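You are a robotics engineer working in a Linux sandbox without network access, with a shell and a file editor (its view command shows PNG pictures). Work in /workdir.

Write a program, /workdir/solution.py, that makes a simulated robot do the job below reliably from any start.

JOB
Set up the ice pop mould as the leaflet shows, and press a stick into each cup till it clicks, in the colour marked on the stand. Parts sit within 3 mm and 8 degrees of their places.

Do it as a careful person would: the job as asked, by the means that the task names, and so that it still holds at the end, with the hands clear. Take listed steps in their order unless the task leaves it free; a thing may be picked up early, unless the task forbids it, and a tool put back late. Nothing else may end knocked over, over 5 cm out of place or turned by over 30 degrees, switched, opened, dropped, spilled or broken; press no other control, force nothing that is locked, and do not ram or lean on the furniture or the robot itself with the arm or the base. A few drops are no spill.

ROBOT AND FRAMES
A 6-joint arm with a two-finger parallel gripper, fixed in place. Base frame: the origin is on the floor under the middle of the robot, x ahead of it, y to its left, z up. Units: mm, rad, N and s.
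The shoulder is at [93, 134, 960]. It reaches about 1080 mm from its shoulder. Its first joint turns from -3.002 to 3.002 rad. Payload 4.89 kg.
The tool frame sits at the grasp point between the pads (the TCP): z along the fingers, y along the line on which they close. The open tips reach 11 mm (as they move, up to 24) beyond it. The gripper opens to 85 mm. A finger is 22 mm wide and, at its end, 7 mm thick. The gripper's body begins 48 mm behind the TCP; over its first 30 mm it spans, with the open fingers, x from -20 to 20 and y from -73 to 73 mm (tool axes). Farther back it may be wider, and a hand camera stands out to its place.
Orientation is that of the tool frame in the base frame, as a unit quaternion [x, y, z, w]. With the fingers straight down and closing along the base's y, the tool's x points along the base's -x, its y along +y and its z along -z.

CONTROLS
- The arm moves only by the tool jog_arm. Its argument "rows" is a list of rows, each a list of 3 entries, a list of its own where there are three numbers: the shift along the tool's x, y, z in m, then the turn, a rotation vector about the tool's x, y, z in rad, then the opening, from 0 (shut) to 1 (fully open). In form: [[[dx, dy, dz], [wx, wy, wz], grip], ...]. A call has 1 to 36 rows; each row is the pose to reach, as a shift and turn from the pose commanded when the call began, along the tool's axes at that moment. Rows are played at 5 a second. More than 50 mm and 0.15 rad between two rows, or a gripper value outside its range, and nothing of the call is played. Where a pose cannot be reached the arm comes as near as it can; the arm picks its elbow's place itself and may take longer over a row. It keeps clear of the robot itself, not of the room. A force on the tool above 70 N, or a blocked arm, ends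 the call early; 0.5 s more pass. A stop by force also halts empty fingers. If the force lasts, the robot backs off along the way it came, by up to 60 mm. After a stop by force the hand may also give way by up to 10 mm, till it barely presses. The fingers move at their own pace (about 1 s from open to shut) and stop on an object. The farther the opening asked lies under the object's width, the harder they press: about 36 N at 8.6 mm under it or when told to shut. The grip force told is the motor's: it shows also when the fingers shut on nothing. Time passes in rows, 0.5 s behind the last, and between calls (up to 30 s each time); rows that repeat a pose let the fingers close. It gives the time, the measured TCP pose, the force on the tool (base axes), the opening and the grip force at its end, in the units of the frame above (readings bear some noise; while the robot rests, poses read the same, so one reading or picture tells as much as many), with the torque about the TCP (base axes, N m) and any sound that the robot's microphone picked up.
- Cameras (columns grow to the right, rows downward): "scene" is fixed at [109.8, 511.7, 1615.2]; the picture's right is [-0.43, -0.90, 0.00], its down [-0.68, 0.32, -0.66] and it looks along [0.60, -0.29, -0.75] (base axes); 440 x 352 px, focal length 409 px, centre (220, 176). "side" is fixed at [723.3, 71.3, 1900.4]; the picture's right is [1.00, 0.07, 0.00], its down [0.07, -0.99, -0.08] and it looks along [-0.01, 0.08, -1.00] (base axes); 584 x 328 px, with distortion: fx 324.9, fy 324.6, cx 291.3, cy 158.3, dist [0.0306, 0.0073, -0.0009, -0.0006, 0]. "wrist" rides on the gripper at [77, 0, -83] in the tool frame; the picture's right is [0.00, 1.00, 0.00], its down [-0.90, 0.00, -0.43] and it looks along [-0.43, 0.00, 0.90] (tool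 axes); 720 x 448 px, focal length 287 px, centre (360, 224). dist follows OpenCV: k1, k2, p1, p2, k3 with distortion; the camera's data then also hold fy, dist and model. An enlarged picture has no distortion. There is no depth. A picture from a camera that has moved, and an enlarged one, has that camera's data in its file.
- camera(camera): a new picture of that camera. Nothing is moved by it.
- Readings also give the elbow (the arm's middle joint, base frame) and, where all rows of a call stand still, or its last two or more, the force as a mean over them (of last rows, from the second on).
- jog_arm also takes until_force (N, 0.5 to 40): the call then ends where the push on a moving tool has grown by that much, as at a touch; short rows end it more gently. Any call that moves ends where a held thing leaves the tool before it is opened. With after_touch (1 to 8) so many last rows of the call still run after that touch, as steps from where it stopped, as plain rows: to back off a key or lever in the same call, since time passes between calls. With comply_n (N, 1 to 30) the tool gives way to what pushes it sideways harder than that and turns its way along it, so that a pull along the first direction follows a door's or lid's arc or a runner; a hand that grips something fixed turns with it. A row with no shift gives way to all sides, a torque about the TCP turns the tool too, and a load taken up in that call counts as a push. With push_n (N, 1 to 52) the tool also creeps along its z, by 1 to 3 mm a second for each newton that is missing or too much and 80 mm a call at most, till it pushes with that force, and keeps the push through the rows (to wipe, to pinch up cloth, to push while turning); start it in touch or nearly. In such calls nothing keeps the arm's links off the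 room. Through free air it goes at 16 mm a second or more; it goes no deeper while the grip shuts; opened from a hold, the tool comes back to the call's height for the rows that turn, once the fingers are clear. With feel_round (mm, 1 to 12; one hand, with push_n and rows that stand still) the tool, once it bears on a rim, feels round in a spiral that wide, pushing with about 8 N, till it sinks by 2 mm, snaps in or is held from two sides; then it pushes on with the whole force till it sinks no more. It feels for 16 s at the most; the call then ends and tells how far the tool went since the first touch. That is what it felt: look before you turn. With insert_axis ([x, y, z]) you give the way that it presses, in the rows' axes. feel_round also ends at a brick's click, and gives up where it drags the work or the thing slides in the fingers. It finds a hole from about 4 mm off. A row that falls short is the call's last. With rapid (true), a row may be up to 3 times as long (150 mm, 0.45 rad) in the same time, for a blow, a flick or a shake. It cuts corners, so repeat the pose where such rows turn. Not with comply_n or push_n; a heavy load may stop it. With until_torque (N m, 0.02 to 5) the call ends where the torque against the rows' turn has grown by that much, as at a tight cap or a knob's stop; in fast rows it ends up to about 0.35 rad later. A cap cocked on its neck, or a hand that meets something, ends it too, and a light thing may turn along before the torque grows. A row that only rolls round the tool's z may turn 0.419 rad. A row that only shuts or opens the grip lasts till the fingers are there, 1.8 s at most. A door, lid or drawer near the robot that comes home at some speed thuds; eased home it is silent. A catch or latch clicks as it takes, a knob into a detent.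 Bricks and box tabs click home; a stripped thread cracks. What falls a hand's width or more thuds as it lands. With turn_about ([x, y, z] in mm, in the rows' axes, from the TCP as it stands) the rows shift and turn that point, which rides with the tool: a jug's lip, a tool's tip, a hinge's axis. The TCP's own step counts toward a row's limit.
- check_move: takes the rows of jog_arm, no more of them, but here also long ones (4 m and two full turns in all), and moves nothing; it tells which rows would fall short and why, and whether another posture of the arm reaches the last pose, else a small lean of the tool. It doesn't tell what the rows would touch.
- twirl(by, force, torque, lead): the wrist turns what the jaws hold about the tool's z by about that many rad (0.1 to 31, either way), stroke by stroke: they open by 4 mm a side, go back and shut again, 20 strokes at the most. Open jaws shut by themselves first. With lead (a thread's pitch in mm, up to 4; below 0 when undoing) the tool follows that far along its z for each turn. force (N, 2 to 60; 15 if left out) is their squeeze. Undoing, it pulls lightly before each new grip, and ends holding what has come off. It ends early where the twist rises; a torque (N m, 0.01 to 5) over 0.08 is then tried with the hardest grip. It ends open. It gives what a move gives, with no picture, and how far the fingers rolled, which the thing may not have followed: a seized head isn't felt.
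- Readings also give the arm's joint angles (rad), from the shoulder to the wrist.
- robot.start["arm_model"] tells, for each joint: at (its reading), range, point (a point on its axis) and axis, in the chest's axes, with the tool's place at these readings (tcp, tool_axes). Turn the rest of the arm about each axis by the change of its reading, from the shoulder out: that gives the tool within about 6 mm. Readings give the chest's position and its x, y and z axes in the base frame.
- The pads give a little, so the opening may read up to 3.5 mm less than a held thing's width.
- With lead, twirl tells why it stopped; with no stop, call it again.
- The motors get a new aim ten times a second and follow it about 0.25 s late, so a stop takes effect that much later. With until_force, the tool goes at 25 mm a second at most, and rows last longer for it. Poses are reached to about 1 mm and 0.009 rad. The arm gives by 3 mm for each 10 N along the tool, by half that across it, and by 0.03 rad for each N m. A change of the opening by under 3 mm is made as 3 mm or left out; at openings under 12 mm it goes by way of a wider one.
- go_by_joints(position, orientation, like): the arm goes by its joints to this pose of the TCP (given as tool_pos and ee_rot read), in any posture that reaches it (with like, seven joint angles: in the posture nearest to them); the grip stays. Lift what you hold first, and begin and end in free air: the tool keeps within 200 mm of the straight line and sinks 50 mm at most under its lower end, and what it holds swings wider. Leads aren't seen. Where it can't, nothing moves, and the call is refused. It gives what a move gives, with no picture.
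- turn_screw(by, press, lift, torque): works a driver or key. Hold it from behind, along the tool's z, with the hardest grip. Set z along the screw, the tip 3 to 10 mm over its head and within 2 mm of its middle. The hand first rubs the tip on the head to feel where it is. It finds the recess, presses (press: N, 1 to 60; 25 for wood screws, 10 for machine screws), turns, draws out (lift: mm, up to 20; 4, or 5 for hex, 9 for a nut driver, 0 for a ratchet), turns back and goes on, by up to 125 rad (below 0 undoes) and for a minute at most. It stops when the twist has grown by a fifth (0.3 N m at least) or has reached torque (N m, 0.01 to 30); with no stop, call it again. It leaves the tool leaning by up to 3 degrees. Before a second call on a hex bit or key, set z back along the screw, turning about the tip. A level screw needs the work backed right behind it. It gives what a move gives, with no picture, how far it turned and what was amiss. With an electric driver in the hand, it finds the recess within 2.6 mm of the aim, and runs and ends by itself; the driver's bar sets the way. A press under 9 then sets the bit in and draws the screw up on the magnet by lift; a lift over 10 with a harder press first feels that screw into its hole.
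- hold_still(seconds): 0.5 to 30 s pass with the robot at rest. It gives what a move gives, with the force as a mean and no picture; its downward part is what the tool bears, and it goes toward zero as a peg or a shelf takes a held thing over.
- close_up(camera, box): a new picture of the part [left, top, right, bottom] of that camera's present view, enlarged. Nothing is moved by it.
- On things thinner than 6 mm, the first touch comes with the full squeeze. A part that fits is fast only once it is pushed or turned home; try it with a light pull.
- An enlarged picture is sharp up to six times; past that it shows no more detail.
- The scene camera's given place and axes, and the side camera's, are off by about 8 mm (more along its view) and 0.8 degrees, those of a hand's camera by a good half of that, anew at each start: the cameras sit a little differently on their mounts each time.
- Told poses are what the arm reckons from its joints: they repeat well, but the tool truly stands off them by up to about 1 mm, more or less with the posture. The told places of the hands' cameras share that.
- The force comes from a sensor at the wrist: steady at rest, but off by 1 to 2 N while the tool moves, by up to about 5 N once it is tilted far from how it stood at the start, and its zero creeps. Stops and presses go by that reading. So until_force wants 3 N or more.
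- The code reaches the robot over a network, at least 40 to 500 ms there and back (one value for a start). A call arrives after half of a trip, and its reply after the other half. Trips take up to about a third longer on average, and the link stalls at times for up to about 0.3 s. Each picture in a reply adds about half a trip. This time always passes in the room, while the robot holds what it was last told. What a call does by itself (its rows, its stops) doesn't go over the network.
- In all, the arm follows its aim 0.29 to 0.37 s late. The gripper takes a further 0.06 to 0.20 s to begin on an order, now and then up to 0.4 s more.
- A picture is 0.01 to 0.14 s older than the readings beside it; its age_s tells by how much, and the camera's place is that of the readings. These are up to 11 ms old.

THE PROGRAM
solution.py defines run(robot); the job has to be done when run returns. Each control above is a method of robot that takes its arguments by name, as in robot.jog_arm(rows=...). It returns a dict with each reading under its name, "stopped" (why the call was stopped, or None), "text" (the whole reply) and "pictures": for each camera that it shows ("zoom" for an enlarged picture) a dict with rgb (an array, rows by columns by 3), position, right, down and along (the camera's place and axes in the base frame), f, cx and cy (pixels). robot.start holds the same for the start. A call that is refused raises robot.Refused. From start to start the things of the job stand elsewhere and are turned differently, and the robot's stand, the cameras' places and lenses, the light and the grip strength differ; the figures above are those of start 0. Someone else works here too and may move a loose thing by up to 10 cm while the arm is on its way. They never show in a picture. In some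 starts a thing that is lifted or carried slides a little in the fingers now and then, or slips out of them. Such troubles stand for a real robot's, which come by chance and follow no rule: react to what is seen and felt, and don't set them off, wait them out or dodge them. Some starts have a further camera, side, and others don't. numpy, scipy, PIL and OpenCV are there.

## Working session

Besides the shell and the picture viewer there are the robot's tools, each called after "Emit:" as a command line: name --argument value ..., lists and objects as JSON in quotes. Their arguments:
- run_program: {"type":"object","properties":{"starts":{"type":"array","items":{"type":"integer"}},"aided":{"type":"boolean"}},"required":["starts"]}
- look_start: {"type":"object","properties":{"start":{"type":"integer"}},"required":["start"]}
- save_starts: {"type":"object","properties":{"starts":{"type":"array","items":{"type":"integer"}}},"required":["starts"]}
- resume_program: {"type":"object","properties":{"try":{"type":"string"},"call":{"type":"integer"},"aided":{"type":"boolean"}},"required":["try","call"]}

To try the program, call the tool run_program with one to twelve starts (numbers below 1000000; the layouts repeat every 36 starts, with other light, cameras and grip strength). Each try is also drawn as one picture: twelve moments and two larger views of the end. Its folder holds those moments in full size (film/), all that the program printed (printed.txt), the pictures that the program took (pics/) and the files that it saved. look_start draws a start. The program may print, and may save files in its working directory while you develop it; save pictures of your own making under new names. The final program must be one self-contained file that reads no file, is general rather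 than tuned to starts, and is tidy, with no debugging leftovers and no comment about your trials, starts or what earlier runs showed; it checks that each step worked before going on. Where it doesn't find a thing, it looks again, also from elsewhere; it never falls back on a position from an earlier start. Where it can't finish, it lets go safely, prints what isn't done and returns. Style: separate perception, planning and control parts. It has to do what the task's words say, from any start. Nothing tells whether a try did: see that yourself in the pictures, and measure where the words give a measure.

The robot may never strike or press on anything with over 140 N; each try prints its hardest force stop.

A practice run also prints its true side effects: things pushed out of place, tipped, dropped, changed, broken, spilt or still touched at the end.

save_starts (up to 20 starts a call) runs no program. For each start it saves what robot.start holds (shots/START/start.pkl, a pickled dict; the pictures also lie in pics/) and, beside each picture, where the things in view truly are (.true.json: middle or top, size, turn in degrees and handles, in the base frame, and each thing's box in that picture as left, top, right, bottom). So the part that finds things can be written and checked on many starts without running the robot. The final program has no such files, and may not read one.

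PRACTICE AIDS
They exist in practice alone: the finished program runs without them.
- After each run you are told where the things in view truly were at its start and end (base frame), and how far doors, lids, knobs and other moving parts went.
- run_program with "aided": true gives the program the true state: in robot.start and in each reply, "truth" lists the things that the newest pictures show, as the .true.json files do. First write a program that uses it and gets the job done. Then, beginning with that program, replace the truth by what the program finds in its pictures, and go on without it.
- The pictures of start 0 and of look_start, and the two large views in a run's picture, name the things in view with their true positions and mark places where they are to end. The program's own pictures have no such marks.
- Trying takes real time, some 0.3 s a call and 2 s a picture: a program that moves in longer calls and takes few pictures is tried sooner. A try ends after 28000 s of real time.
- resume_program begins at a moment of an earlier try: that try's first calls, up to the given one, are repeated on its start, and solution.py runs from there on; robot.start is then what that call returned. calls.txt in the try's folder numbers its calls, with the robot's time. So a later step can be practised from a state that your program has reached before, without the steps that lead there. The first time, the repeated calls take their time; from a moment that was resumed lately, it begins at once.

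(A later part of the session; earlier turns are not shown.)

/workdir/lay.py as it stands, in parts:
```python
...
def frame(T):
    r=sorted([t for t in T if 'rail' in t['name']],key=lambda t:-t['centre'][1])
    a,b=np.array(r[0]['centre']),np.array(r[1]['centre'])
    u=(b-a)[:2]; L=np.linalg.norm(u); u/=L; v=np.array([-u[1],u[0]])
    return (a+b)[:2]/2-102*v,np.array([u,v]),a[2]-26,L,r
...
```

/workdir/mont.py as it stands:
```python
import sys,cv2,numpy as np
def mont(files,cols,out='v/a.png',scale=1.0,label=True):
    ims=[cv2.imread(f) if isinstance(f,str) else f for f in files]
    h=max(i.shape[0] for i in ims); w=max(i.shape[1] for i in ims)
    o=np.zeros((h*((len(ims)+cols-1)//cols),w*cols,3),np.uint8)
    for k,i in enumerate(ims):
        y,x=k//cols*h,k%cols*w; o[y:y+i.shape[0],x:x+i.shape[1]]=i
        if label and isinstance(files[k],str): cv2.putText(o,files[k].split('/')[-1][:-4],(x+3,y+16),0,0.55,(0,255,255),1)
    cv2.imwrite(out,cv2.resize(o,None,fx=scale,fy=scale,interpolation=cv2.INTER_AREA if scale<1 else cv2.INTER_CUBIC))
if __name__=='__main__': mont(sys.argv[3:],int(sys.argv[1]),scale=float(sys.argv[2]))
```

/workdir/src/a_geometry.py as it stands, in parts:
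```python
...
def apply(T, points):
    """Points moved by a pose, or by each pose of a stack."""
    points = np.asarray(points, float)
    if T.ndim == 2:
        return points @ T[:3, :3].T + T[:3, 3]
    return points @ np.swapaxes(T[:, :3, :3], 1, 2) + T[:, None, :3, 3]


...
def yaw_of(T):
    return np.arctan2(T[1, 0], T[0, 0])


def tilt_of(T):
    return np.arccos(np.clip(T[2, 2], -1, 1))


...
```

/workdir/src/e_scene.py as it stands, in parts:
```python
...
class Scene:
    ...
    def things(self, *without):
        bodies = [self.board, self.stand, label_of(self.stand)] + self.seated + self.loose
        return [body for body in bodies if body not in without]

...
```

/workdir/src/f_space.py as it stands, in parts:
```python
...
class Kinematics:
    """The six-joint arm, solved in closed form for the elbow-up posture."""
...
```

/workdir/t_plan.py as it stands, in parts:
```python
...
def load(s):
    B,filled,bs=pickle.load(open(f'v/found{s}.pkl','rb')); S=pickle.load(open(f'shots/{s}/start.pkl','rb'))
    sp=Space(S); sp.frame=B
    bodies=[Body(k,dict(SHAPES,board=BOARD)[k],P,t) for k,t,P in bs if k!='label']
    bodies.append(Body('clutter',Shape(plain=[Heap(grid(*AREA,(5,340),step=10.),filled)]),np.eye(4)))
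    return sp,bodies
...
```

```bash
cd /workdir; python3 - <<'E'
import json
for s in (0,2):
    t=json.load(open(f'shots/{s}/pics/000_scene.true.json'))['things']
    for a in t:
        if 'stick' in a['name']: print(a)
E
cat > t_y.py <<'E'
exec(open('/workdir/tl.py').read())
for s in (0,1,2,3,4,5):
    B,filled,bs=pickle.load(open(f'v/found{s}.pkl','rb'))
    T=[t for t in lay.things(s) if 'stick' in t['name']]
    for k,t,P in bs:
        if k=='stick' and tilt_of(P)>1:
            W=B@P; m=apply(W,(0,0,-11.5)); a=min(T,key=lambda a:np.linalg.norm(m-a['centre']))
            print(s,(m-a['centre']).round(1),'true yaw',a['yaw'],a['tilt'],'| yaw %.0f head %.0f tilt %.0f xz %.2f'%(np.degrees(yaw_of(W)),np.degrees(np.arctan2(W[1,2],W[0,2])),np.degrees(tilt_of(W)),W[2,0]))
E
python3 t_y.py; python3 - <<'E'
exec(open('/workdir/tl.py').read())
S=pickle.load(open('/workdir/shots/0/start.pkl','rb')); k=Kinematics(S); print(vars(k))
E
```

```text
{'name': 'red pop stick', 'centre': [1008.0, -37.0, 758.0], 'size': [39.0, 39.0, 99.0], 'yaw': 29.0, 'tilt': 86, 'foot_top_z': [732.0, 785.0], 'box': [249, 100, 258, 119]}
{'name': 'yellow pop stick', 'centre': [785.0, 22.0, 763.0], 'size': [39.0, 39.0, 99.0], 'yaw': -101.0, 'tilt': 107, 'foot_top_z': [730.0, 796.0], 'box': [257, 151, 289, 164]}
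{'name': 'green pop stick', 'centre': [955.0, 13.0, 802.0], 'size': [39.0, 39.0, 99.0], 'yaw': -128.0, 'tilt': 7, 'foot_top_z': [750.0, 854.0], 'box': [243, 98, 256, 122]}
{'name': 'red pop stick', 'centre': [969.0, -91.0, 763.0], 'size': [39.0, 39.0, 99.0], 'yaw': -71.0, 'tilt': 110, 'foot_top_z': [725.0, 802.0], 'box': [262, 103, 287, 115]}
{'name': 'yellow pop stick', 'centre': [884.0, 127.0, 804.0], 'size': [39.0, 39.0, 99.0], 'yaw': -45.0, 'tilt': 0, 'foot_top_z': [755.0, 854.0], 'box': [219, 122, 232, 138]}
{'name': 'green pop stick', 'centre': [898.0, 64.0, 799.0], 'size': [39.0, 39.0, 99.0], 'yaw': 147.0, 'tilt': 0, 'foot_top_z': [750.0, 849.0], 'box': [236, 114, 249, 137]}
{'name': 'red pop stick', 'centre': [1017.0, -235.0, 763.0], 'size': [39.0, 39.0, 99.0], 'yaw': 171.0, 'tilt': 107, 'foot_top_z': [730.0, 796.0], 'box': [231, 286, 270, 302]}
{'name': 'yellow pop stick', 'centre': [740.0, -5.0, 763.0], 'size': [39.0, 39.0, 99.0], 'yaw': 104.0, 'tilt': 107, 'foot_top_z': [730.0, 796.0], 'box': [167, 200, 180, 219]}
{'name': 'green pop stick', 'centre': [1122.0, 51.0, 763.0], 'size': [39.0, 39.0, 99.0], 'yaw': -2.0, 'tilt': 110, 'foot_top_z': [725.0, 802.0], 'box': [300, 206, 314, 238]}
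{'name': 'red pop stick', 'centre': [1076.0, -159.0, 763.0], 'size': [39.0, 39.0, 99.0], 'yaw': 54.0, 'tilt': 107, 'foot_top_z': [730.0, 796.0], 'box': [266, 266, 294, 283]}
{'name': 'yellow pop stick', 'centre': [955.0, -14.0, 804.0], 'size': [39.0, 39.0, 99.0], 'yaw': -45.0, 'tilt': 0, 'foot_top_z': [755.0, 854.0], 'box': [239, 200, 253, 217]}
{'name': 'green pop stick', 'centre': [953.0, -163.0, 763.0], 'size': [39.0, 39.0, 99.0], 'yaw': 145.0, 'tilt': 107, 'foot_top_z': [730.0, 796.0], 'box': [218, 256, 245, 275]}
0 [-0.3 -0.3 -0.1] true yaw -71.0 110 | yaw -69 head 23 tilt 110 xz -0.09
0 [-0.2  0.5 -0.1] true yaw 29.0 86 | yaw 22 head 139 tilt 85 xz 0.98
0 [0.2 0.1 0.3] true yaw -101.0 107 | yaw 77 head -101 tilt 107 xz -0.96
1 [-0.8  0.6 -1.4] true yaw 7.0 107 | yaw -170 head 8 tilt 108 xz -0.95
1 [-1.  -0.7 -0.2] true yaw -103.0 107 | yaw 78 head -103 tilt 107 xz -0.96
1 [-1.7  0.  -0.1] true yaw -133.0 104 | yaw 44 head -171 tilt 104 xz -0.96
1 [-0.6  0.4 -1.8] true yaw 0.0 112 | yaw -5 head -89 tilt 113 xz 0.24
1 [-1.3 -0.6 -2.2] true yaw 144.0 107 | yaw 126 head 145 tilt 105 xz 0.96
2 [ 1.3 -0.6 -0.6] true yaw 171.0 107 | yaw 164 head 171 tilt 106 xz 0.96
2 [ 0.6 -0.7 -1.9] true yaw 54.0 107 | yaw -67 head 55 tilt 105 xz -0.89
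2 [ 0.6 -0.   0.3] true yaw 104.0 107 | yaw -80 head 104 tilt 107 xz -0.96
2 [ 1.   0.6 -0.6] true yaw -2.0 110 | yaw -4 head -95 tilt 110 xz -0.09
2 [ 0.9 -0.  -0.7] true yaw 145.0 107 | yaw -30 head 145 tilt 107 xz -0.95
3 [0.6 0.9 0.9] true yaw -139.0 107 | yaw 34 head -138 tilt 108 xz -0.95
3 [ 0.7  0.3 -0.1] true yaw 161.0 104 | yaw -20 head -160 tilt 104 xz -0.95
3 [ 0.4 -0.2  0.3] true yaw -19.0 107 | yaw -21 head -19 tilt 107 xz 0.96
3 [ 0.5 -0.1  0.3] true yaw -16.0 107 | yaw -20 head -16 tilt 107 xz 0.96
3 [0.6 0.6 0.3] true yaw -54.0 107 | yaw 121 head -54 tilt 107 xz -0.95
3 [ 1.4  0.6 -0.9] true yaw 141.0 107 | yaw 124 head 142 tilt 106 xz 0.96
4 [0.1 0.1 0.2] true yaw 82.0 110 | yaw 80 head 169 tilt 111 xz 0.04
4 [-1.1  0.9 -0.3] true yaw -11.0 107 | yaw -19 head -11 tilt 107 xz 0.96
4 [-0.1 -0.2 -0.1] true yaw 118.0 107 | yaw 118 head 118 tilt 107 xz 0.96
4 [-0.2 -0.2 -0.9] true yaw 135.0 107 | yaw -38 head 135 tilt 107 xz -0.96
4 [-0.2  0.5 -1.1] true yaw -103.0 107 | yaw 80 head -103 tilt 107 xz -0.96
5 [ 0.8 -0.8 -0. ] true yaw 90.0 107 | yaw 96 head 89 tilt 107 xz 0.95
5 [ 1.1 -0.9 -0.3] true yaw 35.0 104 | yaw -133 head -5 tilt 104 xz -0.92
5 [-0.6 -0.4  0.7] true yaw -140.0 107 | yaw -140 head -140 tilt 107 xz 0.95
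5 [ 0.7 -0.8 -1.2] true yaw -93.0 106 | yaw -83 head -128 tilt 106 xz 0.93
5 [ 1.  -0.9 -0.2] true yaw -109.0 107 | yaw 68 head -109 tilt 107 xz -0.96
{'origin': array([ 60. ,  -0.1, 960. ]), 'upper': np.float64(425.01673939568326), 'fore': np.float64(392.01763732330255), 'side': np.float64(133.96194), 'wrist': np.float64(100.00459000000002), 'hand': np.float64(242.01944), 'limits': array([[-2.97,  2.97],
       [-1.66,  1.95],
       [ 0.03,  2.86],
       [-1.15,  4.76],
       [-2.97,  2.97],
       [-3.05,  3.05]])}
```

```bash
cd /workdir; python3 - <<'E'
import lay,numpy as np,pickle
out=[]
for s in range(36):
    T=lay.things(s); o,R,z,L,r=lay.frame(T)
    S=pickle.load(open(f'shots/{s}/start.pkl','rb')); O=np.array(S['arm_model']['point'][0])+S['chest position']
    for t in T:
        if 'stick' in t['name'] or 'cup' in t['name'] or 'rail' in t['name']:
            d=np.linalg.norm(np.array(t['centre'][:2])-O[:2])
            if d>975: out.append((int(d),s,t['name'][:6],tuple(int(x) for x in R@(np.array(t['centre'][:2])-o)),t['tilt'],int((t['yaw']-np.degrees(np.arctan2(*(np.array(t['centre'][:2])-O[:2])[::-1]))+180)%360-180)))
for a in sorted(out)[::-1]: print(a)
E
```

```text
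(1084, 7, 'green ', (424, 143), 104, 105)
(1076, 25, 'red po', (185, 245), 110, 166)
(1065, 12, 'green ', (432, 24), 110, -148)
(1063, 2, 'green ', (247, 190), 110, -4)
(1052, 12, 'green ', (377, 80), 107, 67)
(1047, 19, 'red po', (237, 170), 107, 103)
(1035, 24, 'red po', (230, 169), 107, -59)
(1035, 23, 'red po', (220, 169), 107, 115)
(1028, 2, 'red po', (362, 9), 107, 62)
(1027, 33, 'red po', (280, 150), 110, -49)
(1027, 14, 'green ', (368, 14), 107, -135)
(1025, 32, 'red po', (180, 186), 107, 20)
(1021, 9, 'red po', (343, 3), 107, -15)
(1009, 22, 'green ', (276, 169), 107, -61)
(1006, 19, 'green ', (333, 23), 0, -102)
(1004, 24, 'green ', (374, -48), 107, -114)
(1004, 16, 'green ', (379, 64), 104, -16)
(1003, 26, 'green ', (370, 35), 107, 2)
(1003, 8, 'red po', (375, 19), 107, -91)
(996, 9, 'green ', (166, 177), 107, 142)
(992, 18, 'green ', (388, 49), 104, -37)
(992, 6, 'red po', (195, 171), 107, 160)
(989, 35, 'red po', (176, 180), 107, -54)
(988, 16, 'green ', (393, 17), 110, 18)
(986, 32, 'blue r', (225, 101), 0, -49)
(986, 25, 'blue r', (225, 101), 0, -49)
(986, 23, 'blue r', (225, 101), 0, -49)
(986, 19, 'blue r', (225, 101), 0, -49)
(986, 14, 'blue r', (225, 101), 0, -49)
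(986, 9, 'blue r', (225, 101), 0, -41)
(986, 1, 'green ', (234, 184), 112, -7)
(985, 25, 'green ', (412, -117), 110, 74)
(985, 2, 'red po', (374, -86), 107, -175)
(983, 24, 'blue r', (225, 102), 0, -45)
(983, 2, 'blue r', (225, 101), 0, -45)
(982, 23, 'green ', (124, 173), 107, -70)
(976, 30, 'red po', (281, 183), 107, 170)
```

```bash
cd /workdir; python3 - <<'E'
import pickle
R=pickle.load(open('runs/016_start0/rec.pkl','rb'))
for r in R['rec']:
    if 'snap' in r['reply']['text']: print({k:(v if k!='truth' else 0) for k,v in r['reply'].items()})
print([ (k) for k in R['rec'][2]['reply']], R['rec'][2]['name'])
E
grep -h "ff 3" runs/01[0-5]*/dev.log | awk '{for(i=1;i<NF;i++) if($i=="op") print $(i+1)}' | sort -n | uniq -c | head
```

```text
{'stopped': None, 'text': "time: 419.6\ntool_pos: [765.7, 255.6, 876.2]\nee_rot: [0.913, -0.409, 0.0, -0.001]\nft_force: [-0.7, -1.3, 7.2]\nmean force: [-0.77, -0.97, 7.22]\ntorque: [0.13, -0.03, 0.02]\nopening: 11.8\nfinger_force: 34.4\njoint angles: [0.168, 0.723, 0.0, 1.271, 1.993, 1.571, -2.131]\nelbow: [336.0, 54.0, 1279.0]\njoints allow a turn about the tool's z of: [5.061, -0.873]\nchest position: [-0.2, -0.2, 960.0]\nchest axes: [[1.0, 0.0, 0.0002], [0.0, 1.0, 0.0001], [-0.0002, -0.0001, 1.0]]\nheard: snap", 'time': 419.6, 'tool_pos': [765.7, 255.6, 876.2], 'ee_rot': [0.913, -0.409, 0.0, -0.001], 'ft_force': [-0.7, -1.3, 7.2], 'mean force': [-0.77, -0.97, 7.22], 'torque': [0.13, -0.03, 0.02], 'opening': 11.8, 'finger_force': 34.4, 'joint angles': [0.168, 0.723, 0.0, 1.271, 1.993, 1.571, -2.131], 'elbow': [336.0, 54.0, 1279.0], "joints allow a turn about the tool's z of": [5.061, -0.873], 'chest position': [-0.2, -0.2, 960.0], 'chest axes': [[1.0, 0.0, 0.0002], [0.0, 1.0, 0.0001], [-0.0002, -0.0001, 1.0]], 'heard': 'snap', 'truth':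 0, 'pictures': {}}
['stopped', 'text', '3.27 times; it has an f, cx and cy of its own', 'truth', 'pictures'] close_up
      6 3.0
     43 10.0
      8 10.4
     62 11.8
      1 21.8
      4 24.1
      7 24.4
```

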